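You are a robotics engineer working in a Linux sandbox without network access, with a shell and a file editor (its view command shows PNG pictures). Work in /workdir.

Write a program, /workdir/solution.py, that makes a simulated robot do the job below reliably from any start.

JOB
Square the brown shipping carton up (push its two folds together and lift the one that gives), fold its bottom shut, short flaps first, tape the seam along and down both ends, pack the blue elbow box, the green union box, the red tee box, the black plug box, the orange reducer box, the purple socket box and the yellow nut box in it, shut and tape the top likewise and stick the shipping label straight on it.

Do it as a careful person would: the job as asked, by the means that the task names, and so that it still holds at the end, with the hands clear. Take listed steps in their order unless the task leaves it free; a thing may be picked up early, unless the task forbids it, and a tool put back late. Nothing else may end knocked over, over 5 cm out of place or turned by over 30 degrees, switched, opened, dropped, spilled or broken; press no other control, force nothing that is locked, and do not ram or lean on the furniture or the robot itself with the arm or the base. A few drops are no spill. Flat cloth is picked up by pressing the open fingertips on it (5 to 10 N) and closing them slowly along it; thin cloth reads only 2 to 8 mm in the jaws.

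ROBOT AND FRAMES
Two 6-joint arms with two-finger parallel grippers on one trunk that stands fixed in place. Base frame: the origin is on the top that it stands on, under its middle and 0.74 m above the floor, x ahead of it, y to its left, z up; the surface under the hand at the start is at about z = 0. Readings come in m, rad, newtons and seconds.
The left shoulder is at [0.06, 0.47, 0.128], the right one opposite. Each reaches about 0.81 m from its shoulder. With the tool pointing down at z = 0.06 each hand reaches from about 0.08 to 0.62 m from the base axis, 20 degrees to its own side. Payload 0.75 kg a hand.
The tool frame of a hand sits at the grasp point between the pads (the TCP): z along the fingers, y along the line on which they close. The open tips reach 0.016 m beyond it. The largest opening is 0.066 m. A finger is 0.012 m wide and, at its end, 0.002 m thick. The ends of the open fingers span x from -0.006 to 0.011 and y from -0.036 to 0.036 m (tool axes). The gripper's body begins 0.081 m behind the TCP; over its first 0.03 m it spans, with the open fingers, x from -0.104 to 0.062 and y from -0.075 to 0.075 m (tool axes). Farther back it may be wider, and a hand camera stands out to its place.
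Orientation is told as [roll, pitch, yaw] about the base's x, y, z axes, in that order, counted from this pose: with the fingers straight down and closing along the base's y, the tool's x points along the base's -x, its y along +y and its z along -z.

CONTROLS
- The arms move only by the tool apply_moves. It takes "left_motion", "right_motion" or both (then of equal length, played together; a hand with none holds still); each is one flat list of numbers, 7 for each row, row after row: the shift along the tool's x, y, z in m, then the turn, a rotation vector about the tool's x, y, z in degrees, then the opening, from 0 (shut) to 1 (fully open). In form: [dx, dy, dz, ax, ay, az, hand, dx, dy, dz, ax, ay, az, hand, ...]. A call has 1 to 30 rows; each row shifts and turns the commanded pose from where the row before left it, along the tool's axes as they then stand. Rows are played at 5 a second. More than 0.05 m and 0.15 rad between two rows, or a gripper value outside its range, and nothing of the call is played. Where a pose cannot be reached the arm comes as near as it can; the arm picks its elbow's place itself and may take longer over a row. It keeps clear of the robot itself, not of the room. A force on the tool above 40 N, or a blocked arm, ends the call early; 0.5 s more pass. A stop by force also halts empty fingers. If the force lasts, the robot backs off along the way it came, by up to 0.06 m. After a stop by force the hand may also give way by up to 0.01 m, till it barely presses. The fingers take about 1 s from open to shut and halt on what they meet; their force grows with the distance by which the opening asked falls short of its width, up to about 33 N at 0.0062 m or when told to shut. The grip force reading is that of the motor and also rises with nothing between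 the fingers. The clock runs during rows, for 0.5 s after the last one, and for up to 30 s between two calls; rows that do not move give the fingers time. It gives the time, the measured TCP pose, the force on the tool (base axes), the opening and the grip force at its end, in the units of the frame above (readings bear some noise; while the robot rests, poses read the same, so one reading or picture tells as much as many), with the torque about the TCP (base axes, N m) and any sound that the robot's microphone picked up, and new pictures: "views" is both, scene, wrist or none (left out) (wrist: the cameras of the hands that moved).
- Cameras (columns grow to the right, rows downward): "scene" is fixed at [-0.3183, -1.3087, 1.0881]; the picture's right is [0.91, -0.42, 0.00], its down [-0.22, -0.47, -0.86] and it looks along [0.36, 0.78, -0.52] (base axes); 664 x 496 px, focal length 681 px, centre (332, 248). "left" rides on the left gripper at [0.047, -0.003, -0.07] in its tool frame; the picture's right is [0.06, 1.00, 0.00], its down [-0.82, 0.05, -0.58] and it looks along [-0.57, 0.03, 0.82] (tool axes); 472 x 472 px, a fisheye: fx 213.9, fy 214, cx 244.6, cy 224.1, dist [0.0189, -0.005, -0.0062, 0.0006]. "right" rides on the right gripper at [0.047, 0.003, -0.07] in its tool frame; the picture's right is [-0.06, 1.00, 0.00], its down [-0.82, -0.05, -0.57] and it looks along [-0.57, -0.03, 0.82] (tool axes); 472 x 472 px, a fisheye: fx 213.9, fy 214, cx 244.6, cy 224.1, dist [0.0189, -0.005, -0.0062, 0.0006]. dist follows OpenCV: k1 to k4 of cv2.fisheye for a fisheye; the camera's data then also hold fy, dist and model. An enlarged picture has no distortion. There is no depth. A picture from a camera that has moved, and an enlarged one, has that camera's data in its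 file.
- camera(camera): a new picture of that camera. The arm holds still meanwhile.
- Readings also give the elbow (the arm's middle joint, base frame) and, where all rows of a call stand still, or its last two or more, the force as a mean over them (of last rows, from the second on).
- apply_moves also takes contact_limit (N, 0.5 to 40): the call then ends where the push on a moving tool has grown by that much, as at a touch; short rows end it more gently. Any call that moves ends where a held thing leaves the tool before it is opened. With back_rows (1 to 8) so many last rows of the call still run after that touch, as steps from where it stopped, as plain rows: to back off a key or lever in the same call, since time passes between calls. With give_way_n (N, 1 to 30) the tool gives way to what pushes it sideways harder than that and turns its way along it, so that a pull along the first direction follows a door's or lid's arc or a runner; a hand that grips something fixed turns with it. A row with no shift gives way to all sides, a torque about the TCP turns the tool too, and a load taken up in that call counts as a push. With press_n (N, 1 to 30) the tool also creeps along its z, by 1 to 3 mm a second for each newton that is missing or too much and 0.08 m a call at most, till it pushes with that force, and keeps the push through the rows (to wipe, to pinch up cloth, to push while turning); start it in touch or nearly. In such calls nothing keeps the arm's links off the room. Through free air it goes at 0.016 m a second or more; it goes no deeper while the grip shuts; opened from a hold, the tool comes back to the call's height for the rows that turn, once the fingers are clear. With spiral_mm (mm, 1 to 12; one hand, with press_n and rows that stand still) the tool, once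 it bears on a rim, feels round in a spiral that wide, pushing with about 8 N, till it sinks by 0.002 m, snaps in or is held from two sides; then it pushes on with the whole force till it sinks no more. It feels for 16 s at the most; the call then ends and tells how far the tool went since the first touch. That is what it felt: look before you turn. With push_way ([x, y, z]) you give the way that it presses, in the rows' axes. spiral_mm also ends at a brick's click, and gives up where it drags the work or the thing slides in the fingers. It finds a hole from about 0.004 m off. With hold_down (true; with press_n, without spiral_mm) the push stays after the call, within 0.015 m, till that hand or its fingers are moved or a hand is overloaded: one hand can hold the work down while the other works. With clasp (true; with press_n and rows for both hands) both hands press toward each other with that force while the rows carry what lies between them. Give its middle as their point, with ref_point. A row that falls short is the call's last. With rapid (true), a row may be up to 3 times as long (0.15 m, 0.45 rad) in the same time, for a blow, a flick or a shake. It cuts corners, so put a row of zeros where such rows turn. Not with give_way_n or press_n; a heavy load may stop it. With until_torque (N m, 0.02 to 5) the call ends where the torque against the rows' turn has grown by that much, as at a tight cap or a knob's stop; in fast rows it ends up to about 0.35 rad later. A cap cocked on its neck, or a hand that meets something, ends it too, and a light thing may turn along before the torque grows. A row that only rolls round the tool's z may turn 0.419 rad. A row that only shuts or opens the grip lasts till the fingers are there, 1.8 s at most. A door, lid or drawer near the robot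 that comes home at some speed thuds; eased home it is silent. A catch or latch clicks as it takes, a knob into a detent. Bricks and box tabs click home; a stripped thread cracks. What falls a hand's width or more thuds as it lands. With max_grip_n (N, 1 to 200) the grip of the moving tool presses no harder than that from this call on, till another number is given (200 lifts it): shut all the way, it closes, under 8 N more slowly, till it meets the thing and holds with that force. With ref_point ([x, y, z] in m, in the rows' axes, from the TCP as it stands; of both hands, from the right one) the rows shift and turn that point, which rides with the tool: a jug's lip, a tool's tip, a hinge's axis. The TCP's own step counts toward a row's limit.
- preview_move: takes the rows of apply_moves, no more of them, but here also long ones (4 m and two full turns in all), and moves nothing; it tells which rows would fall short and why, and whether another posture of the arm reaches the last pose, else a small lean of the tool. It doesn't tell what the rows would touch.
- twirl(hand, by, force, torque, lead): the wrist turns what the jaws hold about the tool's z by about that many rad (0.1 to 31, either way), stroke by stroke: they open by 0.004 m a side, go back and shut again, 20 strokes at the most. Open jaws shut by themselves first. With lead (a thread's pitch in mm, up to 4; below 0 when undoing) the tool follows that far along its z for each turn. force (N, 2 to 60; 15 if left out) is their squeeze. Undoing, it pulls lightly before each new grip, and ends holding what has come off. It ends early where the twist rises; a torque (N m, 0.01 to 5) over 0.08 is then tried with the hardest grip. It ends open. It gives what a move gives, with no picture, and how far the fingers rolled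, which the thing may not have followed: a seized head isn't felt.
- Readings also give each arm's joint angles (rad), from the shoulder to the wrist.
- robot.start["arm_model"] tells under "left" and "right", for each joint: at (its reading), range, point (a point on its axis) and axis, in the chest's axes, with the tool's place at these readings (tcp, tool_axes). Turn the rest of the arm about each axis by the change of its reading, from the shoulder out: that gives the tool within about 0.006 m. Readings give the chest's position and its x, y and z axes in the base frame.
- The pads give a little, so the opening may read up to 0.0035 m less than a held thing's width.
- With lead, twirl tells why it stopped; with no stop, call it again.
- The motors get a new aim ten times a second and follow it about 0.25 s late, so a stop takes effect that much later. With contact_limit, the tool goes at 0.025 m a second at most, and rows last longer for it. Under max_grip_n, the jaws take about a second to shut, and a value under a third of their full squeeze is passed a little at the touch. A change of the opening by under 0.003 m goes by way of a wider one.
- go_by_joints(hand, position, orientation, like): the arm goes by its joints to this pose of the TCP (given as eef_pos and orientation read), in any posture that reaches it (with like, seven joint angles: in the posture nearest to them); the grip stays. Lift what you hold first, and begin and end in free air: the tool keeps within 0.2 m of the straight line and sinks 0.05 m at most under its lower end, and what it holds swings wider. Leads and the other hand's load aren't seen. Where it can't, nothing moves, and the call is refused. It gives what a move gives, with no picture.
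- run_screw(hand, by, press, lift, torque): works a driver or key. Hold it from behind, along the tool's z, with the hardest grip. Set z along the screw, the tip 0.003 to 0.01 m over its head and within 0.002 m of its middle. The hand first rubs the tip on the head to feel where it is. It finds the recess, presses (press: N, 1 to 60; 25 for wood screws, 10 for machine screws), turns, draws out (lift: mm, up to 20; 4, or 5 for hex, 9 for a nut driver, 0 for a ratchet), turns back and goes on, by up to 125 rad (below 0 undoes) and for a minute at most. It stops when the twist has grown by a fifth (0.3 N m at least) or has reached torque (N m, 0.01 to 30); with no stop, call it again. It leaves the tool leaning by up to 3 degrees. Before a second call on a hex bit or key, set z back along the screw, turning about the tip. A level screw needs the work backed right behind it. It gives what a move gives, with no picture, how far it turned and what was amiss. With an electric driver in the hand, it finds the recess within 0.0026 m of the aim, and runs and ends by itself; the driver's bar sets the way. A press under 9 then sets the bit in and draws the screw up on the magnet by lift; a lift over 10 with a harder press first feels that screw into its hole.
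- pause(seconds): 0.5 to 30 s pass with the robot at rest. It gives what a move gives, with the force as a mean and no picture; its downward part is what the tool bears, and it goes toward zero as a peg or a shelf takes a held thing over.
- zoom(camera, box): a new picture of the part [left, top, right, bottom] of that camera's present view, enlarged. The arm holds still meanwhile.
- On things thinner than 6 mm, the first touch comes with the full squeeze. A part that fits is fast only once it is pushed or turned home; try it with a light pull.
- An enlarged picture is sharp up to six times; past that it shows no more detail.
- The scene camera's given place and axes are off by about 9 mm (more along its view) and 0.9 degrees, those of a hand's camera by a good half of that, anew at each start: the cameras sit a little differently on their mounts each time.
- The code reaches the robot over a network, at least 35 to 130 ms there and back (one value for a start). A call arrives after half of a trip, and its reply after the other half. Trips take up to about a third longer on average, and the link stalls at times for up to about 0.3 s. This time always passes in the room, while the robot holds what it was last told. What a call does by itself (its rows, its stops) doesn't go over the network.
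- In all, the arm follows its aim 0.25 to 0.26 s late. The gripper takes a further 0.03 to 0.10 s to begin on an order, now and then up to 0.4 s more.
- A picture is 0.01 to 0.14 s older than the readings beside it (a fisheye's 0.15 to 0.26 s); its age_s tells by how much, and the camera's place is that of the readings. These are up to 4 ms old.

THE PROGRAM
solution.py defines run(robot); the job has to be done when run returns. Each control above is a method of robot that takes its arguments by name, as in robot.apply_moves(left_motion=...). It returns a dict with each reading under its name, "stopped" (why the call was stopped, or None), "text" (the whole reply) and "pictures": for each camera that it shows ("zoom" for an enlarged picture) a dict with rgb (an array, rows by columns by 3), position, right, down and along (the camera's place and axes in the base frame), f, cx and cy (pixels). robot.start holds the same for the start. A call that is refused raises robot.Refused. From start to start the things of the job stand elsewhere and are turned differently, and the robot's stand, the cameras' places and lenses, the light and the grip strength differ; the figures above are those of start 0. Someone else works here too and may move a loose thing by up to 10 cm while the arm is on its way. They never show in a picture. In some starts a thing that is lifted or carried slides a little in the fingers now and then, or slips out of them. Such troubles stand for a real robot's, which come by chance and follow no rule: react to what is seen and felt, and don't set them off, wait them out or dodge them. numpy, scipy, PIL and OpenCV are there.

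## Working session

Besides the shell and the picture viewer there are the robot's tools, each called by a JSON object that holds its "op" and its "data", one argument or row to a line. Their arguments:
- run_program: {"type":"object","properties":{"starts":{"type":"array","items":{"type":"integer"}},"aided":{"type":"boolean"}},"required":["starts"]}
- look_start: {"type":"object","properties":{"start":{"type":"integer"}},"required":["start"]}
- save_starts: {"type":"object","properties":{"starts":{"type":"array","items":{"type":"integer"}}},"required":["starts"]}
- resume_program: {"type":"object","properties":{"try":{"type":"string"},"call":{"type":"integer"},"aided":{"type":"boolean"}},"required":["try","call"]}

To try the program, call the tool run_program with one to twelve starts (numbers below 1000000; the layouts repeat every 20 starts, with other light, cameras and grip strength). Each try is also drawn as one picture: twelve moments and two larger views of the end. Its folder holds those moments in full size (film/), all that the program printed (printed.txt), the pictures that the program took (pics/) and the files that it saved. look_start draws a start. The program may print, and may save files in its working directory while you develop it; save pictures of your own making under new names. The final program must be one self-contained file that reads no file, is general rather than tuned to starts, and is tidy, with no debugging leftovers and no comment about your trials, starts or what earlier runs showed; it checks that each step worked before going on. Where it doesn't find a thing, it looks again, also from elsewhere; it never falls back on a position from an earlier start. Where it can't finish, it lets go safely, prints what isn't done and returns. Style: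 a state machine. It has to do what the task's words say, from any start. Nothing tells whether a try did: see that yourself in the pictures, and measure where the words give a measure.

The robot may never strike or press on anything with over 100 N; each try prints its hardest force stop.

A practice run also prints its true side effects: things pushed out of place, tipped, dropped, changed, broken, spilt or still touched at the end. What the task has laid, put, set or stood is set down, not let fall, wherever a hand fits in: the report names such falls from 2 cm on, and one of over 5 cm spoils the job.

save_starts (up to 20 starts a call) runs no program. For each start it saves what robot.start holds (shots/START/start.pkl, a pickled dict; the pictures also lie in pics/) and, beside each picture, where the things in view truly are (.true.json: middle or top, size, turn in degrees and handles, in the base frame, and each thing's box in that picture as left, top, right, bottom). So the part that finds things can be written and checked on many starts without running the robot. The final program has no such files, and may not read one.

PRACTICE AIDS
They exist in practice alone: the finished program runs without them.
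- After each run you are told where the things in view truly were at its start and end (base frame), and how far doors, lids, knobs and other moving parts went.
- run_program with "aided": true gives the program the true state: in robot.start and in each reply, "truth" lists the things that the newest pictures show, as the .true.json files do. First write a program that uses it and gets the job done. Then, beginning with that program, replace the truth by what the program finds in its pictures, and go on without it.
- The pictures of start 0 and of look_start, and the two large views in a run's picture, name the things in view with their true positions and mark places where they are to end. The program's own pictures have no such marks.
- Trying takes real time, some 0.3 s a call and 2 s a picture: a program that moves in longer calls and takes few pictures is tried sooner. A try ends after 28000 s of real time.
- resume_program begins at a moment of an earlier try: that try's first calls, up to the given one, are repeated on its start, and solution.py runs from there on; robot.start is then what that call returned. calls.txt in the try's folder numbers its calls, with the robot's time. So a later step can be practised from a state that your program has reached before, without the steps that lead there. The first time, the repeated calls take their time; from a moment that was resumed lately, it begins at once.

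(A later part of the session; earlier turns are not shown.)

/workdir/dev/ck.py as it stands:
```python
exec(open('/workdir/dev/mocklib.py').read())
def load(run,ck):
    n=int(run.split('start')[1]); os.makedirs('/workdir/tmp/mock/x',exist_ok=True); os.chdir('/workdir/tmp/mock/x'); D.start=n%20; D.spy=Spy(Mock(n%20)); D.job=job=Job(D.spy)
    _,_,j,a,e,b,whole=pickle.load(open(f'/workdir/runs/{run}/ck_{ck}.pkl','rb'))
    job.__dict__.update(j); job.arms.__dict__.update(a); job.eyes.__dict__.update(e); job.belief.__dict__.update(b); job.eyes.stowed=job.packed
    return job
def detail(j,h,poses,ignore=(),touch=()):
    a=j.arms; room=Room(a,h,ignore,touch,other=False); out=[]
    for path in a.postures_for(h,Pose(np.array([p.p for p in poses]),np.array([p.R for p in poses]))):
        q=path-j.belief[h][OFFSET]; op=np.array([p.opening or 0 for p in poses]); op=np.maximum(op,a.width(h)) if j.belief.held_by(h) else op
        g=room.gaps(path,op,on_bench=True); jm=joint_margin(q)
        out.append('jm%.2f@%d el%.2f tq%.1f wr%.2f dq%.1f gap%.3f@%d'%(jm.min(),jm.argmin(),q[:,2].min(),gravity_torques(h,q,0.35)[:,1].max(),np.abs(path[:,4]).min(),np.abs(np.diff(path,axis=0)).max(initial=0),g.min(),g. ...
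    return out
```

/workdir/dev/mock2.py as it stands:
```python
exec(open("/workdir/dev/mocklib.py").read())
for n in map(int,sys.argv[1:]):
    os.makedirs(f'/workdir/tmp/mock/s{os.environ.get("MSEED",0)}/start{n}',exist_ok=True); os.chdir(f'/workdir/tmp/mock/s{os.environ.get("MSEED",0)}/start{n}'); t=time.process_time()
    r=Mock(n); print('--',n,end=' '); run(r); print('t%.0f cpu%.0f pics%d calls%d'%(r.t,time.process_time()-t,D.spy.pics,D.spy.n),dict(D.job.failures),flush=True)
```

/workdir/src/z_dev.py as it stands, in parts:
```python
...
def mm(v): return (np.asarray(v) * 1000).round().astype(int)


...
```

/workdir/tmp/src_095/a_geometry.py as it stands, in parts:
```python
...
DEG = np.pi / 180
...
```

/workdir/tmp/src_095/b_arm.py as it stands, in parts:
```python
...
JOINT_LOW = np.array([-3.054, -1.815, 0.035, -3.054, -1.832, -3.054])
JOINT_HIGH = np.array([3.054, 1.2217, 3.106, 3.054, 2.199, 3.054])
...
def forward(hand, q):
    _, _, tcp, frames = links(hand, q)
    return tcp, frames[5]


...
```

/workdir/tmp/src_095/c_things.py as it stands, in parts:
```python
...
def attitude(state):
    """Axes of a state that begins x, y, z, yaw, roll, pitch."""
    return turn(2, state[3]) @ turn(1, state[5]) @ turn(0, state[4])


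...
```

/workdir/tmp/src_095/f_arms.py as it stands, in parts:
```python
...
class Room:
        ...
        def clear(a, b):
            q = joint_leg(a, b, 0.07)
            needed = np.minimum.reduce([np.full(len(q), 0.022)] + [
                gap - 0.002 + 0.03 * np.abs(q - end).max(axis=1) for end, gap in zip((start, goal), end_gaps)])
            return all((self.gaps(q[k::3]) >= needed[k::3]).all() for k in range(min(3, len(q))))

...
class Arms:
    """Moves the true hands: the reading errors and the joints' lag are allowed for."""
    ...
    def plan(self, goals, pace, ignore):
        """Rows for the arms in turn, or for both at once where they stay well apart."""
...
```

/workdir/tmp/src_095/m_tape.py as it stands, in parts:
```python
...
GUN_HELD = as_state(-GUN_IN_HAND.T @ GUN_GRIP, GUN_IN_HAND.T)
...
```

View /workdir/tmp/m1.png

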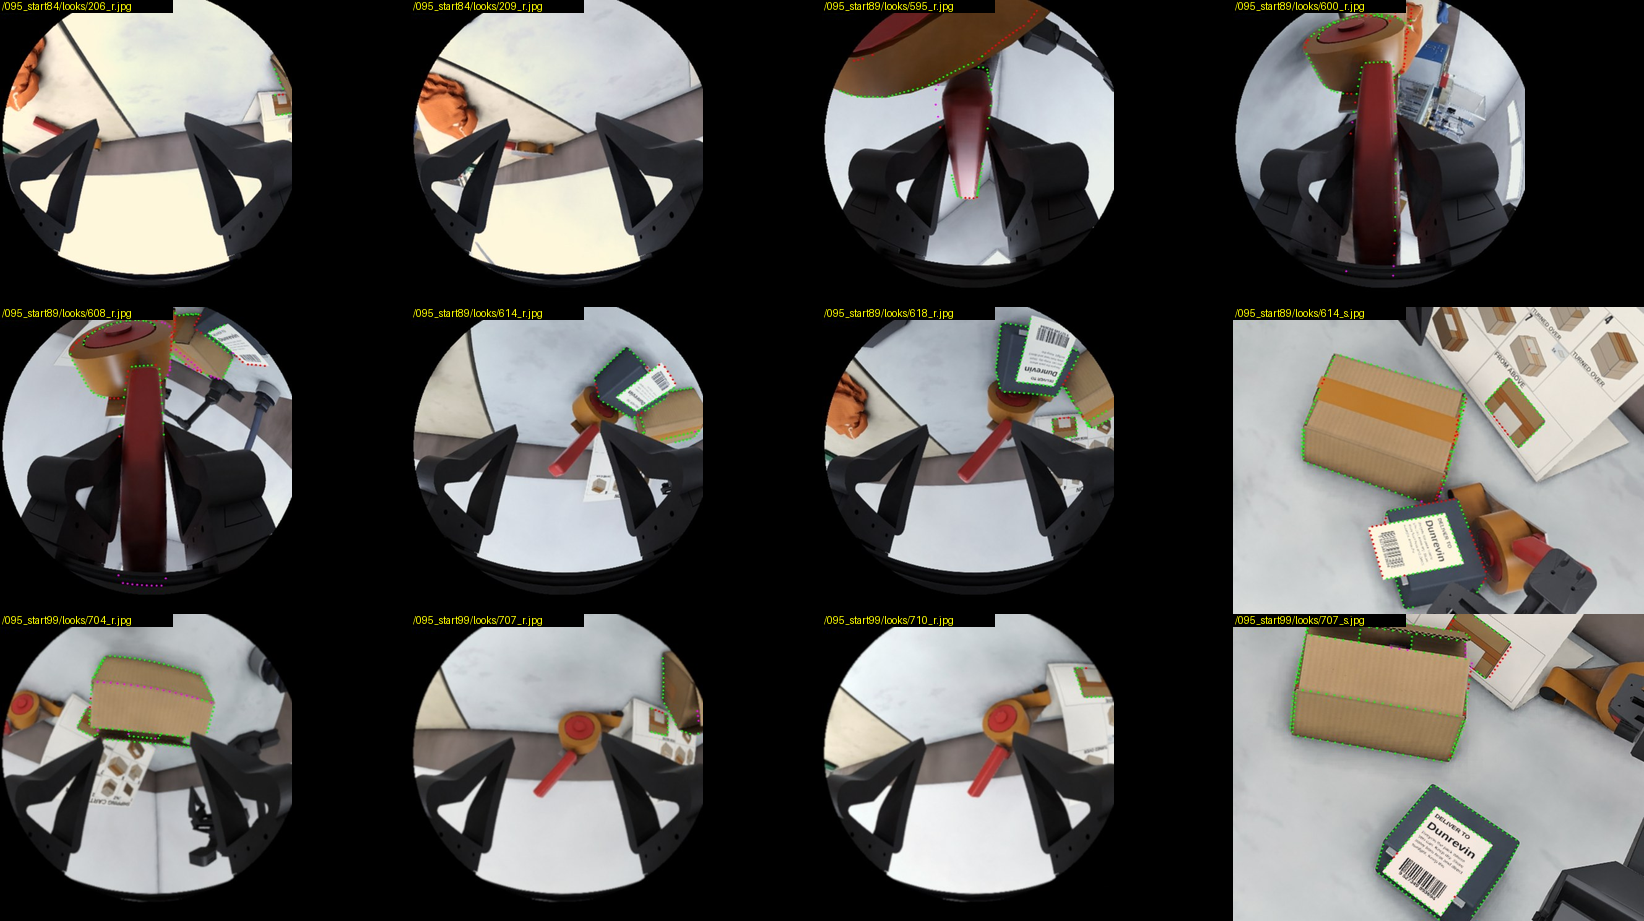

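```bash
cd /workdir && grep -n "GUN\|ROLL\|gun" src/c_things.py src/d_belief.py src/e_view.py src/b_arm.py src/i_survey.py | cut -c1-220; sed -n '/^class Solid/,/^def /p' src/c_things.py | head -70; sed -n '/"gun": /,+8p' src/c_things.py | head -30; sed -n 330,407p src/e_view.py
```

```text
src/c_things.py:135:ROLL, ROLLER = np.array([0.035, 0.0095, 0]), np.array([0.1415, -0.0495, 0])
src/c_things.py:136:ROLLER_RADIUS, GUN_WIDTH = 0.012, 0.058
src/c_things.py:164:MODELS["gun"] = Rigid((cuboid(0.131, 0.022, 0.032, "red"), (-0.088, -0.017, 0)),
src/c_things.py:165:                      (cylinder(0.053, 0.048, "tape"), ROLL),
src/c_things.py:166:                      (cylinder(0.037, 0.054, "red"), ROLL),
src/c_things.py:167:                      (cylinder(ROLLER_RADIUS + 0.001, 0.049, "tape", 12), ROLLER),
src/c_things.py:168:                      (cylinder(ROLLER_RADIUS - 0.001, 0.052, "black", 12), ROLLER))
src/c_things.py:170:THINGS = ("carton", "gun", "feeder", "leaflet", *BOXES, "label", "bare feeder")
src/c_things.py:171:MASS = {"gun": 0.35, **dict.fromkeys(BOXES, 0.05)}
src/c_things.py:174:CARRIED_BALLS["gun"] = np.array([[-0.138, -0.017, 0, 0.02], [-0.1, -0.017, 0, 0.02],
src/c_things.py:175:                                 *([*(ROLL + 0.024 * heading(azimuth)), 0.038] for azimuth in range(0, 360, 72)),
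src/c_things.py:176:                                 [0.1, -0.025, 0, 0.028], *([*ROLLER[:2], z, 0.013] for z in (-0.016, 0.016))])
src/e_view.py:223:        if "gun" in self.view.belief.holder:
src/e_view.py:224:            glare = (self.name == "gun") & (self.part == 0) & (self.dist < 0.14)
src/b_arm.py:13:HALF_ROLL = np.diag([-1.0, -1.0, 1.0])
src/i_survey.py:3:WANTED = ("carton", "gun", "feeder", "leaflet", *BOXES)
class Solid:
    """A convex body between a lower and an upper outline, both counter-clockwise about its z."""

    def __init__(self, low, high, colour):
        low, high = np.array(low, float), np.array(high, float)
        k = len(low)
        i = np.arange(k)
        following = (i + 1) % k
        self.normals = np.vstack([unit(np.cross(low[following] - low, high - low)), -Z, Z])
        self.offsets = (self.normals * np.vstack([low, low[0], high[0]])).sum(axis=1)
        self.corners = np.vstack([low, high])
        self.starts = np.vstack([low, low, high])
        self.ends = np.vstack([high, low[following], high[following]])
        self.faces = np.column_stack([np.r_[i, i, i], np.r_[(i - 1) % k, np.full(k, k), np.full(k, k + 1)]])
        self.drawn = np.ones(3 * k, bool)
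        self.half = np.abs(self.corners).max(axis=0)
        self.colour = colour

    def hit(self, origin, rays):
        """How far each ray runs before it enters the solid (inf if it misses), and through which face."""
        slope = rays @ self.normals.T
        slope[np.abs(slope) < 1e-9] = 1e-9
        t = (self.offsets - self.normals @ origin) / slope
        entering = np.where(slope < 0, t, -np.inf)
        face = entering.argmax(axis=1)
        enter = entering[np.arange(len(rays)), face]
        leave = np.where(slope > 0, t, np.inf).min(axis=1)
        return np.where((enter < leave) & (enter > 0), enter, np.inf), face


def rectangle(x0, x1, y0, y1, z):
MASS = {"gun": 0.35, **dict.fromkeys(BOXES, 0.05)}
CARRIED_BALLS = {name: np.array([[-0.013, 0, 0, 0.029], [0.013, 0, 0, 0.029]]) for name in BOXES}
CARRIED_BALLS["label"] = np.array([[0, 0.03, 0.008, 0.04], [0, 0.08, -0.006, 0.045]])
CARRIED_BALLS["gun"] = np.array([[-0.138, -0.017, 0, 0.02], [-0.1, -0.017, 0, 0.02],
                                 *([*(ROLL + 0.024 * heading(azimuth)), 0.038] for azimuth in range(0, 360, 72)),
                                 [0.1, -0.025, 0, 0.028], *([*ROLLER[:2], z, 0.013] for z in (-0.016, 0.016))])


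def fixture(centre, size, lean=0.0):
        self.free = (self.depth > self.to_bench - 0.03).reshape(self.grid.shape[:2])
        self.maps = {}

    def enlarge(self, cells):
        return cv2.resize(cells.astype(np.float32), None, fx=self.CELL, fy=self.CELL)[:self.view.size[1], :self.view.size[0]]

    def __getitem__(self, colour):
        if colour not in self.maps:
            rgb = self.view.rgb
            like = likeness(rgb, colour)
            if colour in ("black", "slate"):
                like *= self.enlarge(cv2.erode(self.free.astype(np.uint8), np.ones((3, 3), np.uint8)))
            if self.name in BOXES:
                like = self.filled(like)
            known = np.maximum(like, 1 - robot_likeness(rgb)) * self.enlarge(self.depth.reshape(self.free.shape) > 0)
            self.maps[colour] = cv2.GaussianBlur((2 * like - 1) * known, (0, 0), 1.0)
        return self.maps[colour]

    @staticmethod
    def filled(like):
        """A box's colour, spread over the white labels that it surrounds."""
        mask = cv2.morphologyEx((like > 0.4).astype(np.uint8), cv2.MORPH_CLOSE, np.ones((7, 7), np.uint8))
        for contour in cv2.findContours(mask, cv2.RETR_EXTERNAL, cv2.CHAIN_APPROX_SIMPLE)[0]:
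            cv2.fillConvexPoly(mask, cv2.convexHull(contour), 1)
        return mask.astype(np.float32)

    def patches(self, colour, height):
        """Place at a height, and area, of the free patches of a colour on the bench."""
        mask = (self.view.sample(self.grid, self[colour]) > 0.2) & self.free
        _, _, stats, centres = cv2.connectedComponentsWithStats(mask.astype(np.uint8))
        rays = self.view.rays(centres[1:] * self.CELL + 1.5)
        reach = (height - self.view.p[2]) / np.minimum(rays[:, 2], -1e-3)
        areas = stats[1:, cv2.CC_STAT_AREA] * (self.CELL * reach / self.view.focal[0]) ** 2
        return [(p, area) for p, area in zip(self.view.p + reach[:, None] * rays, areas)
                if -0.05 < p[0] < 0.68 and abs(p[1]) < 0.62]

    def scores(self, state, shifts, turns):
        """Mean support for the thing at a state moved by each turn and shift, and the area that this rests on."""
        view = self.view
        solids = list(zip(MODELS[self.name].solids, *view.belief.parts(self.name, state)))
        depth, index, _ = cast(view.p, self.rays, solids)
        colours = np.array([part[0].colour.replace("print", self.name) for part in solids] + [""])[index]
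        seen = np.flatnonzero((depth < self.depth) & ~np.isin(colours, ("", "paper")))
        total = np.zeros((len(turns), len(shifts)))
        if not len(seen):
            return total, 0.0
        area = ((self.CELL * depth[seen] / view.focal[0]) ** 2).sum()
        seen = seen[np.linspace(0, len(seen) - 1, min(len(seen), 220)).astype(int)]
        local = view.p + depth[seen, None] * self.rays[seen] - state[:3]
        for colour in np.unique(colours[seen]):
            points = (local[colours[seen] == colour] @ turn(2, turns).transpose(0, 2, 1))[:, None] + shifts[:, None]
            pixels = view.pixels(points.reshape(total.size, -1, 3) + state[:3])
            total += view.sample(pixels, self[colour]).sum(axis=1).reshape(total.shape)
        return total / len(seen), area


def best_by_colour(maps, guesses, reach, swing):
    """The state near any of the guesses that the colours support best, and that support (up to one)."""
    def improve(state, reach, swing, count):
        steps = np.linspace(-reach, reach, count)
        shifts = np.array([(x, y, 0) for x in steps for y in steps])
        turns = np.linspace(-swing, swing, 5 if swing else 1)
        scores, areas = zip(*(m.scores(state, shifts, turns) for m in maps))
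        total = sum(score * area for score, area in zip(scores, areas))
        i, j = np.unravel_index(total.argmax(), total.shape)
        state = state.copy()
        state[:3] += shifts[j]
        state[3] += turns[i]
        return total[i, j], sum(areas), state

    tried = [improve(np.array(guess, float), reach, swing, int(np.clip(reach / 0.007, 3, 6)) * 2 + 1) for guess in guesses]
    total, area, state = max(tried, key=lambda result: result[0])
    for _ in range(2):
        reach, swing = reach / 3, swing / 2.5
        total, area, state = improve(state, reach, swing, 7)
    return state, total / (area + 1e-9), area
```

```bash
cd /workdir && cat > tmp/gp.py <<'EOF'
exec(open('/workdir/dev/ck.py').read())
import sys
for run,ck,n0,n1 in (('095_start84','197_return_gun',197,201),('095_start99','695_tape',695,697),('095_start89','593_return_gun',593,609)):
    j=load(run,ck); b=j.belief; st=b['gun']
    print(run,'home',mm(j.gun_home[0]),'walls',j.arms.walls,'leaflet',b['leaflet'].round(2) if 'leaflet' in b else None)
    for l in open(f'/workdir/runs/{run}/ft.txt'):
        v=[float(x) for x in l.split()]
        if n0<=v[0]<=n1 and v[1]==1:
            q=np.array(v[3:9]); p,R=forward('right',q); G=R@attitude(st)
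            print('  ',int(v[0]),'tcp',mm(p),'gun',mm(p+R@st[:3]),'x',G[:,0].round(2),'z',G[:,2].round(2),'q',q.round(1),'F',np.round(v[15:18]))
EOF
python3 tmp/gp.py; grep -h "left the tool" runs/09[34]*/log.txt | cut -c1-130; cat dev/mocklib.py | head -70 | cut -c1-200
```

```text
095_start84 home [ 375 -472   29] walls [0.665 0.582] leaflet [ 0.46  0.02  0.    0.06 -0.    0.53]
   197 tcp [272 -43 484] gun [287 -56 420] x [ 0.04 -0.03 -1.  ] z [-0.63 -0.78 -0.  ] q [ 1.2 -0.2  1.8  0.8 -0.4 -0.9] F [ 3. 15.  1.]
   200 tcp [ 366 -150  295] gun [ 401 -183  343] x [ 0.53 -0.66  0.54] z [-0.85 -0.39  0.35] q [ 0.9 -0.3  2.  -0.4  0.4 -1.6] F [10. 11. -2.]
   201 tcp [ 343 -531  216] gun [ 405 -510  228] x [0.88 0.22 0.41] z [-0.36  0.89  0.29] q [ 0.4 -0.1  2.2 -1.1  1.6 -2.2] F [ 3.  2. -5.]
095_start99 home [ 462 -370   28] walls [0.665 0.576] leaflet [ 0.48  0.04 -0.   -0.01  0.    0.53]
   695 tcp [ 470 -378  234] gun [ 458 -352  184] x [ 0.08  0.54 -0.84] z [-0.49  0.76  0.44] q [ 0.7  0.4  1.7 -1.4  1.8  2.4] F [ -1.  -2. -12.]
   697 tcp [ 522 -303  521] gun [ 523 -340  479] x [-0.05 -0.41 -0.91] z [-0.92 -0.34  0.21] q [ 0.2 -0.2  1.6 -1.4 -0.3  1.1] F [-2. -1. -6.]
095_start89 home [ 368 -446   28] walls [0.665 0.64 ] leaflet [ 0.53  0.01  0.   -0.03  0.    0.53]
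   593 tcp [323   5 390] gun [329 -11 329] x [-0.08 -0.04 -1.  ] z [-0.71 -0.7   0.08] q [ 1.2  0.   1.8  0.8 -0.6 -0.8] F [ 4. 15. -3.]
   596 tcp [399 -97 367] gun [ 437 -127  408] x [ 0.63 -0.64  0.43] z [-0.77 -0.48  0.41] q [ 0.8 -0.1  1.5  0.   0.7 -1.9] F [  2.   4. -10.]
   597 tcp [ 436 -603  291] gun [ 485 -607  331] x [ 0.6  -0.22  0.77] z [-0.23  0.87  0.43] q [ 0.1  0.   1.6 -0.9  1.5 -2.2] F [-1.  0. -0.]
   598 tcp [ 302 -434  154] gun [ 362 -441  134] x [ 0.96 -0.26 -0.1 ] z [0.28 0.85 0.45] q [ 0.5  0.3  1.9 -0.5  2.1 -2.2] F [ 1. -1. -0.]
   603 tcp [ 334 -357  315] gun [ 372 -386  274] x [ 0.36 -0.52 -0.78] z [ 0.03 -0.83  0.56] q [-0.2 -0.2  1.9  1.2  1.9 -2.2] F [13. -3. -3.]
   604 tcp [ 334 -396  272] gun [ 370 -424  228] x [ 0.37 -0.38 -0.85] z [-0.31 -0.91  0.27] q [-0.5 -0.2  2.3  1.4  1.8 -2.6] F [10. -5. -6.]
   609 tcp [ 341 -365  132] gun [ 364 -418  106] x [ 0.11 -0.86 -0.5 ] z [-0.1  -0.51  0.86] q [-0.1 -0.1  2.3  0.9  1.2 -2.2] F [ 1.  1. -4.]
#417 t772     apply_moves STOP stopped in row 7 (left hand): the held thing left the tool; the commanded pose is now the measured 
#441 t857     apply_moves STOP stopped in row 4 (left hand): the held thing left the tool; the commanded pose is now the measured 
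"""kinematic mock: python3 dev/mock2.py start..."""
import sys,os,glob,json,pickle
os.environ['OPENBLAS_NUM_THREADS']='1'
for _f in sorted(glob.glob('/workdir/src/[a-z]_*.py')): exec(compile(open(_f).read(),_f,'exec'))
class Refused(Exception): pass
class Mock:
    mock=1; Refused=Refused
    def __init__(s,n):
        s.number=n; s.start=pickle.load(open(f'/workdir/shots/{n}/start.pkl','rb')); s.q={h:read_joints(s.start,h) for h in HANDS}; s.cmd={h:read_pose(s.start,h) for h in HANDS}; s.o={h:0.066 for h in
    def reply(s):
        r={'stopped':None,'text':'heard: rip snap' if D.job.state=='tape' else '','time_s':s.t}
        for h in HANDS:
            q=D.job.arms.aim[h]; p,R=forward(h,q); st=as_state(p,R@FINGERS_DOWN); w=s.o[h]; fn=[f.name for f in traceback.extract_stack()]
            if w<0.001:
                held=D.job.belief.held_by(h)
                w=0.04 if held in BOXES or 'pick_box' in fn and h=='left' else 0 if held=='label' else 0.022 if held=='gun' or 'pick_gun' in fn and h=='right' else 0.003 if 'stand_up' in fn else 0
            r.update({h+'_eef_pos':p,h+'_orientation':st[[4,5,3]],h+'_width':w,h+'_contact_force':[0,-25,0],h+'_joint angles':np.insert(q*([-1,1,1,-1,1,-1] if h=='left' else 1),2,0)})
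        return r
    def apply_moves(s,**k):
        for h in HANDS:
            if h+'_motion' in k:
                m=np.reshape(k[h+'_motion'],(-1,7)); assert len(m)<=30 and np.linalg.norm(m[:,:3],axis=1).max()<=0.05 and np.linalg.norm(m[:,3:6],axis=1).max()*DEG<=0.15; s.o[h]=m[-1,6]*0.066; n=len(m
        s.t+=n*0.2+0.6; return s.reply()
    def pause(s,seconds): s.t+=seconds; return s.reply()
    def go_by_joints(s,**k): return s.reply()
class Yes(Match):
    def confirms(s,*a,**k): return True
    def tally(s,*a,**k): return 100,100
def mstudy(s,views,**k): D.spy.pics+=len(views); s.unsure.clear(); return Yes()
def msurvey(j):
    n=D.start; T={}; rng=np.random.default_rng(n+100*int(os.environ.get('MSEED',0))); b=j.belief
    for f in glob.glob(f'/workdir/shots/{n}/pics/*.true.json'): T.update({t['name']:t for t in json.load(open(f))['things']})
    for h in HANDS: b[h][:]=rng.normal(size=30)*ARM_SPREAD*0.8
    L=T['shipping label']; y=L['yaw']; b.set('feeder',[*(np.array(L['centre'])+0.026*heading(y+90))[:2],0.0365,y*DEG,0,0],JUST_FOUND)
    g=T.get('red tape gun',dict(centre=[0.4,-0.45,0.029],yaw=rng.uniform(-13,22))); b.set('gun',[*g['centre'],g['yaw']*DEG,0,0],JUST_FOUND)
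    c=T[PRE]; m=np.array(c['centre'])+0.075*heading(c['yaw']); b.set('carton',lying_carton(m,c['yaw']*DEG,2*DEG),np.full(15,0.001))
    far=placed(rim(0.37,0.254,0),place_of(b['carton']))[:,0].max(); b.set('leaflet',[max(0.47,far+0.015,*[t['centre'][0]+0.05 for n_,t in T.items() if n_.endswith('box') and t['centre'][1]<0.25]),0.03
    for k,name in enumerate(BOXES):
        t=next((t for n_,t in T.items() if n_.startswith(name) and n_.endswith('box')),None)
        if t: b.set(name,[*t['centre'],t['yaw']*DEG,0,0],JUST_FOUND)
    for name in BOXES:
        if name not in b:
            b.set(name,[0.1,0.25,0.018,1,0,0],JUST_FOUND); b[name][[0,1,3]]=j.free_spots(name,[plot(BENCH_MIDDLE,0,0.1,0.1)])[0]*[1,1,DEG]
    j.arms.walls[1]=[.63,.585,.635,.585,.585,.635,.635,.635,.605,.635,.635,.585,.635,.635,.635,.585,.685,.628,.635,.585][n]-0.002
    j.rest(*HANDS)
snap=lambda *a,**k:None
Eyes.look=Eyes.close_up=lambda s,*a,**k:None; Eyes.study=mstudy; Job.survey=msurvey; Job.label_on_feeder=lambda *a:False; Handwork.bear_down=lambda *a,**k:None
exec(open('/workdir/dev/mock_extra.py').read())

def setup(n,place=(0.33,0,-62),upright=False,upper=(0,0,0,0)):
    os.makedirs('/workdir/tmp/mock/x',exist_ok=True); os.chdir('/workdir/tmp/mock/x'); D.start=n; D.spy=Spy(Mock(n)); D.job=j=Job(D.spy); msurvey(j); b=j.belief
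    for h in HANDS: b[h][:]=0
    b.absent.update(BOXES); j.goal_place=np.array(place,float)
    b.set('carton',np.r_[place[:2],ON_BOTTOM if upright else ON_FLAPS,place[2]*DEG,0,0,88*DEG,np.array(upper)*DEG,np.full(4,90*DEG*upright)],np.full(15,1e-3)); return j
def why(j,h,stages,ignore=(),touch=('carton',)):
    a=j.arms; names=[(n,k) for n,ps in stages.items() for k in range(len(ps))]; poses=[p for ps in stages.values() for p in ps]; room=Room(a,h,ignore,touch,other=False); out=[]
    for q in a.postures_for(h,poses[0]):
        path=[q]
        for p in poses[1:]:
            path.append(a.solve(h,p,path[-1]))
            if path[-1] is None: break
        if path[-1] is None: out.append('lost@%s%d'%names[len(path)-1]); continue
        P=np.array(path); m=np.minimum(P-JOINT_LOW,JOINT_HIGH-P); m[:,2]=np.minimum(m[:,2],P[:,2]-0.3); m=np.column_stack([m,np.abs(P[:,4])-0.06]); i,k=np.unravel_index(m.argmin(),m.shape)
        g=room.gaps(P,np.array([p.opening or 0 for p in poses]),True); out.append('m%.2f j%d@%s%d g%d@%s%d'%(m.min(),k,*names[i],g.min()*1000,*names[g.argmin()]))
    return ' | '.join(out) or 'out of reach'
def loadck(run,name):
    n=int(run.split('start')[1]); f=sorted(glob.glob(f'/workdir/runs/{run}/ck_*{name}*.pkl'))[0]
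    os.makedirs('/workdir/tmp/mock/x',exist_ok=True); os.chdir('/workdir/tmp/mock/x'); D.start=n; D.spy=Spy(Mock(n%20)); D.job=job=Job(D.spy)
    _,_,j,a,e,b,whole=pickle.load(open(f,'rb')); job.__dict__.update(j); job.arms.__dict__.update(a); job.eyes.__dict__.update(e); job.belief.__dict__.update(b); job.eyes.stowed=job.packed
    return job
```

```bash
cd /workdir && grep -c "" /dev/null; for d in runs/0[89]*; do n=$(grep -c "===== tape" $d/log.txt 2>/dev/null); [ "${n:-0}" -gt 0 ] && echo -n "$(basename $d | sed 's/_start/:/')x$n "; done; echo; grep "left the tool" runs/0[789]*/log.txt | grep STOP | sed 's/: the held.*heard/ heard/; s/the commanded.*//' | cut -c1-130; echo; grep "found gun" runs/09[2-5]*/log.txt | awk '$4!=""' | grep -v "#[0-9][0-9]\? " | cut -c1-110
```

```text
0
080:1x1 080:2x1 080:3x1 080:5x2 080:7x1 080:8x2 083:10x1 083:11x1 083:12x1 083:14x2 083:15x1 083:16x2 083:17x2 083:18x1 083:19x1 084:20x2 084:22x2 084:23x2 084:30x2 084:31x3 084:32x2 084:33x2 084:34x2 084:35x1 084:38x5 084:39x2 085:38x1 086:38x1 087:38x1 088:38x1 089:38x1 090:38x1 091:40x2 091:41x1 091:42x4 091:43x2 091:44x2 091:45x4 091:46x1 091:48x1 091:49x3 091:58x2 091:59x2 093:45x4 094:61x2 094:65x2 094:66x2 094:67x3 094:68x2 094:70x2 094:71x2 094:72x6 094:73x3 094:74x4 094:76x2 094:77x2 095:72x3 095:80x2 095:82x2 095:83x2 095:84x1 095:86x2 095:87x2 095:89x2 095:92x2 095:95x2 095:98x2 095:99x3 
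runs/083_start14/log.txt:#616 t1195     apply_moves STOP stopped in row 27 (right hand): the held thing left the tool; 
runs/083_start15/log.txt:#200 t451     apply_moves STOP stopped in row 10 (right hand): the held thing left the tool; 
runs/083_start17/log.txt:#431 t797     apply_moves STOP stopped in row 4 (left hand): the held thing left the tool; 
runs/083_start18/log.txt:#364 t708     apply_moves STOP stopped in row 4 (left hand): the held thing left the tool; 
runs/084_start23/log.txt:#314 t593     apply_moves STOP stopped in row 1 (right hand): the held thing left the tool; 
runs/084_start39/log.txt:#316 t690     apply_moves STOP stopped in row 4 (left hand): the held thing left the tool; 
runs/084_start39/log.txt:#399 t801     apply_moves STOP stopped in row 8 (left hand): the held thing left the tool; 
runs/084_start39/log.txt:#434 t846     apply_moves STOP stopped in row 4 (left hand): the held thing left the tool; 
runs/084_start39/log.txt:#467 t887     apply_moves STOP stopped in row 2 (left hand): the held thing left the tool; 
runs/091_start43/log.txt:#341 t734     apply_moves STOP stopped in row 4 (left hand): the held thing left the tool; 
runs/091_start44/log.txt:#316 t688     apply_moves STOP stopped in row 1 (left hand): the held thing left the tool; 
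runs/091_start45/log.txt:#65 t128     apply_moves STOP stopped in row 4 (left hand): the held thing left the tool; 
runs/091_start45/log.txt:#481 t890     apply_moves STOP stopped in row 4 (left hand): the held thing left the tool; 
runs/091_start49/log.txt:#70 t143     apply_moves STOP stopped in row 13 (left hand): the held thing left the tool; 
runs/094_start68/log.txt:#417 t772     apply_moves STOP stopped in row 7 (left hand): the held thing left the tool; 
runs/094_start74/log.txt:#441 t857     apply_moves STOP stopped in row 4 (left hand): the held thing left the tool; 
runs/095_start84/log.txt:#201 t441     apply_moves STOP stopped in row 30 (right hand) heard: thud / stopped in row 30 (right hand
runs/095_start89/log.txt:#609 t1092     apply_moves STOP stopped in row 21 (right hand): the held thing left the tool; 
runs/095_start99/log.txt:#697 t1146     apply_moves STOP stopped in row 30 (right hand) heard: thud / stopped in row 30 (right han

runs/094_start61/log.txt:#275 t530    found gun [ 57 -15 -14] [   3. -180.   15.]
runs/094_start65/log.txt:#293 t544    found gun [ 58 -15 -29] [  3. 179.  19.]
runs/094_start66/log.txt:#616 t1163    found gun [ 57 -14 -20] [   5. -179.   18.]
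runs/094_start67/log.txt:#289 t559    found gun [ 50 -17 -23] [  0. 180.  23.]
runs/094_start68/log.txt:#583 t1048    found gun [ 70 -17 -11] [   0. -179.    7.]
runs/094_start68/log.txt:#585 t1048    found gun [ 70 -18 -10] [  -0. -178.    7.]
runs/094_start68/log.txt:#590 t1069    found gun [ 66 -18  -9] [  -0. -178.    7.]
runs/094_start70/log.txt:#532 t952    found gun [ 61 -16 -20] [   3. -180.   17.]
runs/094_start73/log.txt:#305 t517    found gun [ 48 -17 -21] [  0. 180.  23.]
runs/094_start73/log.txt:#697 t1189    found gun [ 59 -18 -20] [   0. -180.   16.]
runs/094_start74/log.txt:#276 t500    found gun [ 346 -411   29] [ 3. -0.  0.]
runs/094_start74/log.txt:#292 t534    found gun [ 62 -18   5] [  1. 179. -10.]
runs/094_start74/log.txt:#300 t559    found gun [ 58 -22  21] [ -5. 178. -26.]
runs/094_start74/log.txt:#309 t606    found gun [ 53 -20  48] [  -5. -177.  -50.]
runs/094_start74/log.txt:#646 t1189    found gun [ 57 -17  16] [  0. 180. -14.]
runs/094_start76/log.txt:#367 t730    found gun [ 58 -15 -16] [  3. 180.  13.]
runs/094_start76/log.txt:#668 t1278    found gun [ 52 -15 -22] [   3. -180.   23.]
runs/095_start80/log.txt:#597 t1053    found gun [ 70 -17  -6] [   1. -182.    3.]
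runs/095_start82/log.txt:#283 t559    found gun [ 29 -17 -39] [  0. 179.  37.]
runs/095_start82/log.txt:#290 t580    found gun [ 56 -17 -21] [  1. 180.  17.]
runs/095_start82/log.txt:#577 t1073    found gun [ 53 -18 -21] [  -0. -180.   23.]
runs/095_start82/log.txt:#591 t1107    found gun [ 57 -18 -18] [  1. 179.  21.]
runs/095_start89/log.txt:#328 t599    found gun [ 64 -14 -17] [   4. -179.   17.]
runs/095_start89/log.txt:#333 t617    found gun [ 68 -12  -9] [   3. -179.    4.]
runs/095_start89/log.txt:#595 t1057    found gun [ 63 -15 -14] [   3. -180.   13.]
runs/095_start89/log.txt:#600 t1076    found gun [ 45 -15  54] [  5. 176. -57.]
runs/095_start95/log.txt:#235 t496    found gun [ 449 -485   28] [12. -0.  0.]
runs/095_start99/log.txt:#436 t815    found gun [ 463 -365   29] [30. -0. -0.]
runs/095_start99/log.txt:#684 t1111    found gun [ 464 -372   28] [27. -0. -0.]
```

```bash
cd /workdir && cat src/d_belief.py | sed -n 20,170p; sed -n 245,329p src/e_view.py
```

```text
class Belief:
    """One Gaussian over the things' states, the arms' reading errors and the cameras' mounts."""

    def __init__(self):
        self.mean, self.cov, self.slot = np.zeros(0), np.zeros((0, 0)), {}
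        self.holder = {}
        self.load = {h: 0.0 for h in HANDS}
        self.read = {h: np.zeros(6) for h in HANDS}
        self.absent = set()
        for name in THINGS:
            size = {"carton": LOWER + 4, "label": 5 + Label.STRIPS}.get(name, 6)
            self.set(name, np.zeros(size), np.zeros(size))
        self.absent = set(THINGS)
        for h in HANDS:
            self.set(h, np.zeros(len(ARM_SPREAD)), ARM_SPREAD)
            self.set(h + " fingers", [FULL_OPENING], [0.0003])
            self.holder[h + " fingers"] = h
        self.set("scene", np.zeros(6), [0.8 * DEG] * 3 + [0.009] * 3)

    def __getitem__(self, name):
        return self.mean[self.slot[name]]

    def __contains__(self, name):
        return name in self.slot and name not in self.absent

    def things(self):
        return [name for name in self.slot if name in MODELS and name not in self.absent]

    def set(self, name, values, spread, first=0):
        """Start a state (or its entries from first on) afresh."""
        if name not in self.slot:
            self.slot[name] = slice(len(self.mean), len(self.mean) + len(values))
            self.mean, self.cov = np.pad(self.mean, (0, len(values))), np.pad(self.cov, (0, len(values)))
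        self.absent.discard(name)
        i = self.slot[name].start + first + np.arange(len(values))
        self.mean[i] = values
        self.cov[i, :] = self.cov[:, i] = 0
        self.cov[i, i] = np.square(spread)

    def loosen(self, name, spread, first=0):
        i = self.slot[name].start + first + np.arange(len(spread))
        self.cov[i, i] += np.square(spread)

    def stretch(self, name, direction):
        """Allow for one more unknown change, which moves the first entries of a state together."""
        i = self.slot[name].start + np.arange(len(direction))
        self.cov[np.ix_(i, i)] += np.outer(direction, direction)

    def tie(self, name, eye, twists):
        """A thing found on the bench in one picture is off by as much as that picture's camera."""
        p, i = self[name][:3], self.slot[name].start + np.arange(4)
        shift, sight = np.cross(twists[:3].T, p).T + twists[3:], p - eye
        G = np.vstack([shift - np.outer(sight / min(sight[2], -0.3 * norm(sight)), shift[2]), twists[2]]) * [[1], [1], [0], [1]]
        shared = G @ self.cov
        self.cov[i, :] += shared
        self.cov[:, i] += shared.T
        self.cov[np.ix_(i, i)] += shared @ G.T

    def take_up(self, name, hand, spread):
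        """From now on a thing's state is told in a hand's tool frame."""
        (p, R), (tool_p, tool_R) = self.pose(name), self.tool(hand)
        self.set(name, as_state((p - tool_p) @ tool_R, tool_R.T @ R), spread)
        self.holder[name], self.load[hand] = hand, MASS.get(name, 0.0)

    def let_go(self, name, spread):
        self.set(name, as_state(*self.pose(name)), spread)
        self.load[self.holder.pop(name)] = 0.0

    def held_by(self, hand):
        return next((name for name, holder in self.holder.items() if holder == hand and name in THINGS), None)

    def spread(self, name):
        return np.sqrt(np.diag(self.cov)[self.slot[name]])

    def note_posture(self, hand, q):
        """The part of an arm's error that no model explains fades as its joints travel."""
        keep = np.exp(-np.abs(q - self.read[hand]).sum() / 1.5)
        i = np.arange(len(self.mean))[self.slot[hand]][DRIFT]
        self.mean[i] *= keep
        self.cov[i, :] *= keep
        self.cov[:, i] *= keep
        self.cov[i, i] += (1 - keep ** 2) * ARM_SPREAD[DRIFT] ** 2
        self.read[hand] = q

    def joint_error(self, hand, q):
        """True minus read joint angles."""
        e = self[hand]
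        return e[OFFSET] + e[FLEX] * gravity_torques(hand, q, self.load[hand]) + e[DRIFT]

    def base(self, hand):
        """Turn and shift that take the arm's nominal place to its true one."""
        e = self[hand][BASE]
        R = rot(e[:3])
        return R, SHOULDER[hand] + e[3:] - R @ SHOULDER[hand]

    def true_joints(self, hand):
        return self.read[hand] + self.joint_error(hand, self.read[hand])

    def tool(self, hand):
        """The true pose of a TCP."""
        p, R = forward(hand, self.true_joints(hand))
        base_R, base_p = self.base(hand)
        return base_R @ p + base_p, base_R @ R

    def tool_twists(self, hand):
        """How the true tool moves with every entry of the estimate."""
        elbow, wrist, _, frames = links(hand, self.true_joints(hand))
        joints = twists([F[:, k] for F, k in zip(frames, JOINT_AXES)], [SHOULDER[hand]] * 2 + [elbow] + [wrist] * 3)
        J = np.zeros((6, len(self.mean)))
        own = J[:, self.slot[hand]]
        own[:, OFFSET] = own[:, DRIFT] = joints
        own[:, FLEX] = joints * gravity_torques(hand, self.read[hand], self.load[hand])
        own[:, BASE] = free_twists(np.eye(3), SHOULDER[hand])
        return J

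    def parts(self, name, state=None):
        """Axes and centres of a thing's solids in the base frame."""
        axes, centres = MODELS[name].place(self[name] if state is None else state)
        if name in self.holder:
            p, R = self.tool(self.holder[name])
            return R @ axes, p + centres @ R.T
        return axes, centres

    def pose(self, name):
        p, R = self[name][:3].copy(), attitude(self[name])
        if name in self.holder:
            tool_p, tool_R = self.tool(self.holder[name])
            return tool_p + tool_R @ p, tool_R @ R
        return p, R

    def solids(self, names):
        return [part for name in names for part in zip(MODELS[name].solids, *self.parts(name))]

    @contextlib.contextmanager
    def supposing(self):
        """Whatever is changed within is taken back afterwards."""
        before, kept = self.snapshot(), (dict(self.holder), dict(self.load), set(self.absent))
        try:
            yield
        finally:
            self.restore(before)
            self.holder, self.load, self.absent = kept

    def snapshot(self):
        return self.mean.copy(), self.cov.copy()

    def restore(self, snapshot):
        self.mean, self.cov = snapshot[0].copy(), snapshot[1].copy()



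class Match:
    """Which outline points of a fit could be seen, and which of them met an edge in the picture."""

    def __init__(self, name=(), part=(), counted=(), matched=()):
        self.name, self.part = np.array(name, str), np.array(part, int)
        self.counted, self.matched = np.array(counted, bool), np.array(matched, bool)

    def tally(self, name, part=None):
        own = (self.name == name) & (self.part == (self.part if part is None else part))
        return int(self.counted[own].sum()), int(self.matched[own].sum())

    def confirms(self, name, part=None, least=10):
        seen, matched = self.tally(name, part)
        return matched >= least and matched >= (0.4 if name == "label" else 0.6) * seen

    def denies(self, name, part=None):
        seen, matched = self.tally(name, part)
        return seen >= 14 and matched < (0.3 if name == "label" else 0.45) * seen

    def doubts(self, name):
        seen, matched = self.tally(name)
        return seen >= 30 and matched < 0.75 * seen

    def flaws(self, name):
        """The parts of a thing that are plainly in view and do not fit."""
        return [part for part in np.unique(self.part[self.name == name])
                if self.denies(name, part) and self.tally(name, part)[0] >= 16]


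def fit_edges(views, names, rounds=4):
    """Refine the estimate with pictures (one per camera at the most) by the outlines of some things."""
    belief = views[0].belief
    start = belief.mean.copy()
    for freedom in np.geomspace(1, 0.05, rounds):
        for view in views:
            view.place()
        outlines = [o for o in (Outline(view, names) for view in views) if len(o.point)]
        if not outlines:
            belief.mean = start
            return Match()
        name, part, share, alike = (np.concatenate([getattr(o, k) for o in outlines])
                                    for k in ("name", "part", "share", "alike"))
        grain = np.concatenate([np.hypot(0.45, 0.0008 * o.view.focal[0] / o.dist) for o in outlines])
        J = np.vstack([o.jacobian() for o in outlines])
        used = np.flatnonzero(J.any(axis=0))
        J, prior = J[:, used], belief.cov[np.ix_(used, used)]
        doubt = np.minimum(freedom * np.sqrt(((J @ prior) * J).sum(axis=1)), 22)
        window = int(np.clip(2.5 * doubt.max(), 6, 50))
        offsets, strength, hidden = (np.concatenate(column) for column in zip(*(o.search(window) for o in outlines)))
        so_far, shift = J @ (belief.mean - start)[used], np.zeros(len(J))
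        for cooling in (1, 1, 0.7, 0.5, 0.35, 0.25):
            width = np.hypot(1.3 * grain, cooling * doubt)[:, None]
            vote = strength * np.exp(-0.5 * ((offsets - shift[:, None]) / width) ** 2)
            total = vote.sum(axis=1) + 1e-9
            target = (vote * offsets).sum(axis=1) / total
            weight = total / (total + 0.12) * share / (grain ** 2 + (0.4 * cooling * doubt) ** 2)
            information = (J.T * weight) @ J
            spread = np.eye(len(used)) + information @ prior
            pull = np.linalg.solve(spread, J.T @ (weight * (target + so_far)))
            shift = J @ (prior @ pull) - so_far
        belief.mean = start + belief.cov[:, used] @ pull
    cov = belief.cov - belief.cov[:, used] @ np.linalg.solve(spread, information) @ belief.cov[used]
    belief.cov = (cov + cov.T) / 2
    for view in views:
        view.place()
    matched = ((strength > 0.15) & (np.abs(offsets - shift[:, None]) < 1 + 1.5 * grain[:, None])).any(axis=1)
    match = Match(name, part, matched | (~hidden & ~alike), matched)
    match.outlines = outlines
    return match


class ColourMap:
    """Where a picture speaks for (+1) or against (-1) a thing, and where it cannot tell (0)."""

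    CELL = 4

    def __init__(self, view, name):
        self.view, self.name, belief = view, name, view.belief
        self.grid = np.stack(np.meshgrid(*(np.arange(1.5, n, self.CELL) for n in view.size)), axis=-1)
        self.rays = view.rays(self.grid.reshape(-1, 2))
        others = belief.solids([n for n in belief.things() if n != name]) + FIXTURES
        self.depth = cast(view.p, self.rays, others)[0]
        self.depth[behind_balls(view.p, view.p + 2 * self.rays, view.balls) | ~view.shows(self.grid).ravel()] = 0
        self.to_bench = np.where(self.rays[:, 2] < -0.02, -view.p[2] / np.minimum(self.rays[:, 2], -0.02), 9)
```

```bash
cd /workdir && cat > tmp/gpath.py <<'EOF'
exec(open('/workdir/dev/ck.py').read())
import sys
part=int(sys.argv[1]); verbose=len(sys.argv)>2
cks=sorted(glob.glob('/workdir/runs/09[45]*/ck_*_tape.pkl')+glob.glob('/workdir/runs/09[45]*/ck_*_return_gun.pkl'))
cks=[c for c in cks if 'check' not in c][part::4]
class Stop(Exception): pass
rec=[]
def rp(s,plan):
    if 'right' in plan: rec.append(plan['right']); raise Stop
    return _rp(s,plan)
_rp=Arms.run_plan; Arms.run_plan=rp
out=[]
for f in cks:
    run=f.split('/')[3]; ck=os.path.basename(f)[3:-4]; j=load(run,ck); b=j.belief
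    if 'gun' not in b.holder: continue
    rec.clear(); t=time.process_time(); st=b['gun'].copy()
    try: getattr(j,'do_'+j.state)()
    except Stop: pass
    except Trouble as e: print(run,ck,e); continue
    if not rec: continue
    P=[];G=[]
    for q in rec[0]:
        p,R=forward('right',q); P.append(p+R@st[:3]); G.append(R@attitude(st))
    P=np.array(P);G=np.array(G); up=G[:,2,0]; fl=np.abs(G[:,2,2])
    row=[len(P),up.max(),fl[up>0.3].max(initial=0),P[:,2].max(),P[:,2].mean(),P[:,1].min(),P[:,0].max(),P[:,0].min(),time.process_time()-t]; out.append(row)
    if verbose: print(run[4:],ck[:9].ljust(9),'n%3d up%5.2f flatup%.2f z%.2f/%.2f y%.2f x%.2f/%.2f %.1fs'%tuple(row),rec[0][0].round(1),rec[0][-1].round(1))
out=np.array(out); print(len(out),'mean',out.mean(0).round(2),'\n max',out.max(0).round(2),'\n min',out.min(0).round(2))
EOF
python3 tmp/gpath.py 0 v | cut -c1-170 & python3 tmp/gpath.py 1 >tmp/o1.txt; wait; cat tmp/o1.txt; python3 -c "
exec(open('/workdir/dev/head.py').read()); print(GUN_HELD[:3],GUN_HELD[3:]/DEG, JOINT_LOW,JOINT_HIGH)"; grep -h grasp runs/09[45]*/log.txt | awk '{print $4}' | sort -n | tr '\n' ' '
```

```text
start61 247_tape  n 68 up 1.00 flatup0.40 z0.41/0.30 y-0.45 x0.50/0.34 0.2s [-0.4  0.3  2.   0.5  1.9  2.1] [ 0.5 -0.2  2.  -0.5 -0.8  0.5]
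start65 265_tape  n 80 up 1.00 flatup0.48 z0.51/0.41 y-0.62 x0.54/0.35 0.3s [-0.2  0.4  1.9  0.5  1.9  2.2] [ 0.5  0.1  1.7 -0.6 -0.8  0.7]
start66 248_tape  n 64 up 0.99 flatup0.47 z0.40/0.30 y-0.40 x0.57/0.37 0.1s [ 0.6  0.3  1.8 -0.5  2.1 -2.2] [ 0.5 -0.   1.8 -0.5 -0.8  0.6]
start66 610_retur n 35 up 0.17 flatup0.00 z0.37/0.29 y-0.39 x0.48/0.32 0.2s [ 1.2  0.   1.8  0.6 -0.8 -0.7] [-0.3  0.1  2.3 -2.3 -1.6 -0.8]
start67 282_retur n101 up 0.98 flatup0.47 z0.41/0.33 y-0.85 x0.57/0.38 0.3s [ 0.4  0.1  1.7 -0.7 -0.9  0.8] [-0.2  0.4  1.8  0.5  2.   2.2]
start68 266_retur n 46 up-0.73 flatup0.00 z0.58/0.44 y-0.43 x0.48/0.24 0.2s [ 1.2  0.   1.6  0.6 -0.5 -0.6] [-0.3  0.1  1.9  1.4  1.6 -2.5]
start70 267_retur n 73 up 0.89 flatup0.47 z0.47/0.32 y-0.47 x0.51/0.32 0.3s [ 1.2 -0.1  1.7  0.6 -0.5 -0.7] [ 0.5  0.3  1.9 -0.5  2.  -2.2]
start71 250_retur n 63 up 0.89 flatup0.47 z0.44/0.33 y-0.49 x0.47/0.33 0.2s [ 1.2 -0.   1.6  0.9 -0.6 -1. ] [-0.4  0.6  1.6  0.6  2.   2.3]
start72 1039_retu n 79 up 0.94 flatup0.44 z0.35/0.25 y-0.40 x0.45/0.21 0.3s [ 1.2  0.   1.8  0.6 -0.6 -0.6] [-0.3  0.2  2.1  0.5  1.8  2.1]
start72 308_retur n 62 up 0.92 flatup0.45 z0.42/0.26 y-0.40 x0.41/0.30 0.1s [ 1.2  0.   1.6  0.6 -0.5 -0.6] [-0.2  0.3  2.   0.4  1.9  2.1]
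start72 669_retur n 61 up 0.89 flatup0.48 z0.42/0.28 y-0.40 x0.39/0.32 0.2s [ 1.2  0.   1.6  0.6 -0.6 -0.6] [-0.2  0.3  2.   0.4  1.9  2.1]
start73 303_retur n 54 up-0.69 flatup0.00 z0.51/0.40 y-0.41 x0.59/0.51 0.3s [ 0.4  0.1  1.7 -0.7 -0.8  0.7] [-0.   0.2  1.8  1.6  1.4 -2.6]
start73 691_retur n 33 up-0.77 flatup0.00 z0.34/0.30 y-0.31 x0.53/0.33 0.2s [ 1.2  0.   1.8  0.7 -0.7 -0.7] [ 0.   0.2  1.8  1.5  1.3 -2.4]
start74 375_retur n 63 up 0.89 flatup0.47 z0.42/0.28 y-0.41 x0.40/0.33 0.1s [ 1.2 -0.   1.5  1.3 -0.3 -1.3] [-0.4  0.2  2.1  0.6  1.8  2.1]
start74 714_retur n 39 up-0.75 flatup0.00 z0.41/0.34 y-0.41 x0.48/0.34 0.2s [ 1.2  0.1  1.8  0.6 -0.6 -0.6] [-0.4 -0.2  2.3  1.2  1.8 -2.6]
start76 666_retur n 67 up 0.97 flatup0.48 z0.38/0.29 y-0.39 x0.51/0.32 0.2s [ 1.2  0.2  1.7  0.4 -0.7 -0.4] [-0.1  0.3  1.9  0.4  1.9  2.1]
start77 591_retur n 41 up-0.77 flatup0.00 z0.47/0.37 y-0.44 x0.47/0.32 0.2s [ 1.3  0.   1.8  0.7 -0.8 -0.7] [-0.5 -0.1  2.2  1.2  1.9 -2.7]
start72 304_retur n 69 up 0.89 flatup0.48 z0.50/0.32 y-0.40 x0.48/0.33 0.2s [ 1.2  0.   1.6  0.5 -0.5 -0.6] [-0.2  0.3  2.   0.4  1.9  2.1]
start80 303_retur n 35 up 0.10 flatup0.00 z0.42/0.32 y-0.39 x0.50/0.30 0.1s [ 1.2 -0.1  1.7  0.5 -0.4 -0.5] [-0.3  0.2  2.2 -2.2 -1.6 -0.7]
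start82 281_retur n 64 up 0.96 flatup0.43 z0.47/0.36 y-0.43 x0.39/0.30 0.2s [ 1.2 -0.   1.7  0.7 -0.5 -0.7] [-0.3  0.3  2.   0.4  1.9  2.1]
start83 264_retur n 37 up-0.77 flatup0.00 z0.42/0.34 y-0.45 x0.53/0.31 0.2s [ 1.2 -0.1  1.7  0.8 -0.5 -0.9] [-0.4  0.2  1.8  1.3  1.8 -2.5]
start84 197_retur n 85 up 0.98 flatup0.29 z0.53/0.36 y-0.80 x0.54/0.30 0.3s [ 1.2 -0.2  1.8  0.8 -0.4 -0.9] [ 0.4  0.3  1.9 -0.5  2.  -2.1]
start86 553_retur n 36 up-0.05 flatup0.00 z0.40/0.30 y-0.39 x0.39/0.33 0.2s [ 1.3  0.   1.8  0.8 -0.8 -0.8] [-0.3  0.1  2.2 -2.3 -1.7 -0.8]
start87 557_retur n 64 up 0.96 flatup0.46 z0.41/0.31 y-0.40 x0.47/0.32 0.2s [ 1.3  0.   1.8  0.8 -0.8 -0.8] [ 0.6  0.4  1.8 -0.5  2.1 -2.2]
start89 593_retur n 77 up 0.91 flatup0.47 z0.65/0.42 y-0.45 x0.47/0.15 0.2s [ 1.2  0.   1.8  0.7 -0.7 -0.8] [ 0.5  0.3  1.9 -0.6  2.  -2.2]
start92 554_retur n 79 up 0.97 flatup0.40 z0.35/0.25 y-0.41 x0.49/0.33 0.2s [ 1.2  0.1  1.7  0.8 -0.7 -0.8] [-0.3  0.3  2.   0.5  1.9  2.1]
start95 595_retur n 69 up 0.90 flatup0.48 z0.47/0.32 y-0.48 x0.49/0.23 0.3s [ 1.3  0.   1.8  0.9 -0.8 -0.9] [-0.4  0.6  1.5  0.6  2.   2.3]
start98 593_retur n 42 up-0.45 flatup0.00 z0.53/0.40 y-0.44 x0.54/0.33 0.2s [ 1.2  0.1  1.7  0.7 -0.8 -0.7] [-0.4  0.2  1.8  1.3  1.8 -2.5]
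28 mean [60.21  0.44  0.29  0.45  0.33 -0.45  0.49  0.32  0.2 ] 
 max [101.     1.     0.48   0.65   0.44  -0.31   0.59   0.51   0.31] 
 min [33.   -0.77  0.    0.34  0.25 -0.85  0.39  0.15  0.13]
28 mean [61.68  0.42  0.28  0.46  0.34 -0.46  0.53  0.35  0.2 ] 
 max [77.    1.    0.47  0.63  0.45 -0.35  0.59  0.45  0.38] 
 min [24.   -0.84  0.    0.32  0.22 -0.59  0.43  0.04  0.04]
[ 0.047 -0.017 -0.026] [  0. 180.  25.] [-3.054 -1.815  0.035 -3.054 -1.832 -3.054] [3.054 1.222 3.106 3.054 2.199 3.054]
22.0 22.2 22.7 23.2 24.7 25.1 25.2 25.6 25.8 25.9 26.6 28.6 29.4 30.8 30.9 31.0 31.5 31.6 31.7 31.8 31.8 31.8 31.9 31.9 31.9 32.0 32.0 32.0 32.0 32.1 32.2 32.3 32.3 32.3 32.4 32.4 32.5 32.6 32.7 32.8 32.8 32.8 32.9 32.9 32.9 33.0 33.1 33.1 33.2 33.2 33.2 33.3 33.3 33.4 33.4 33.6 
```

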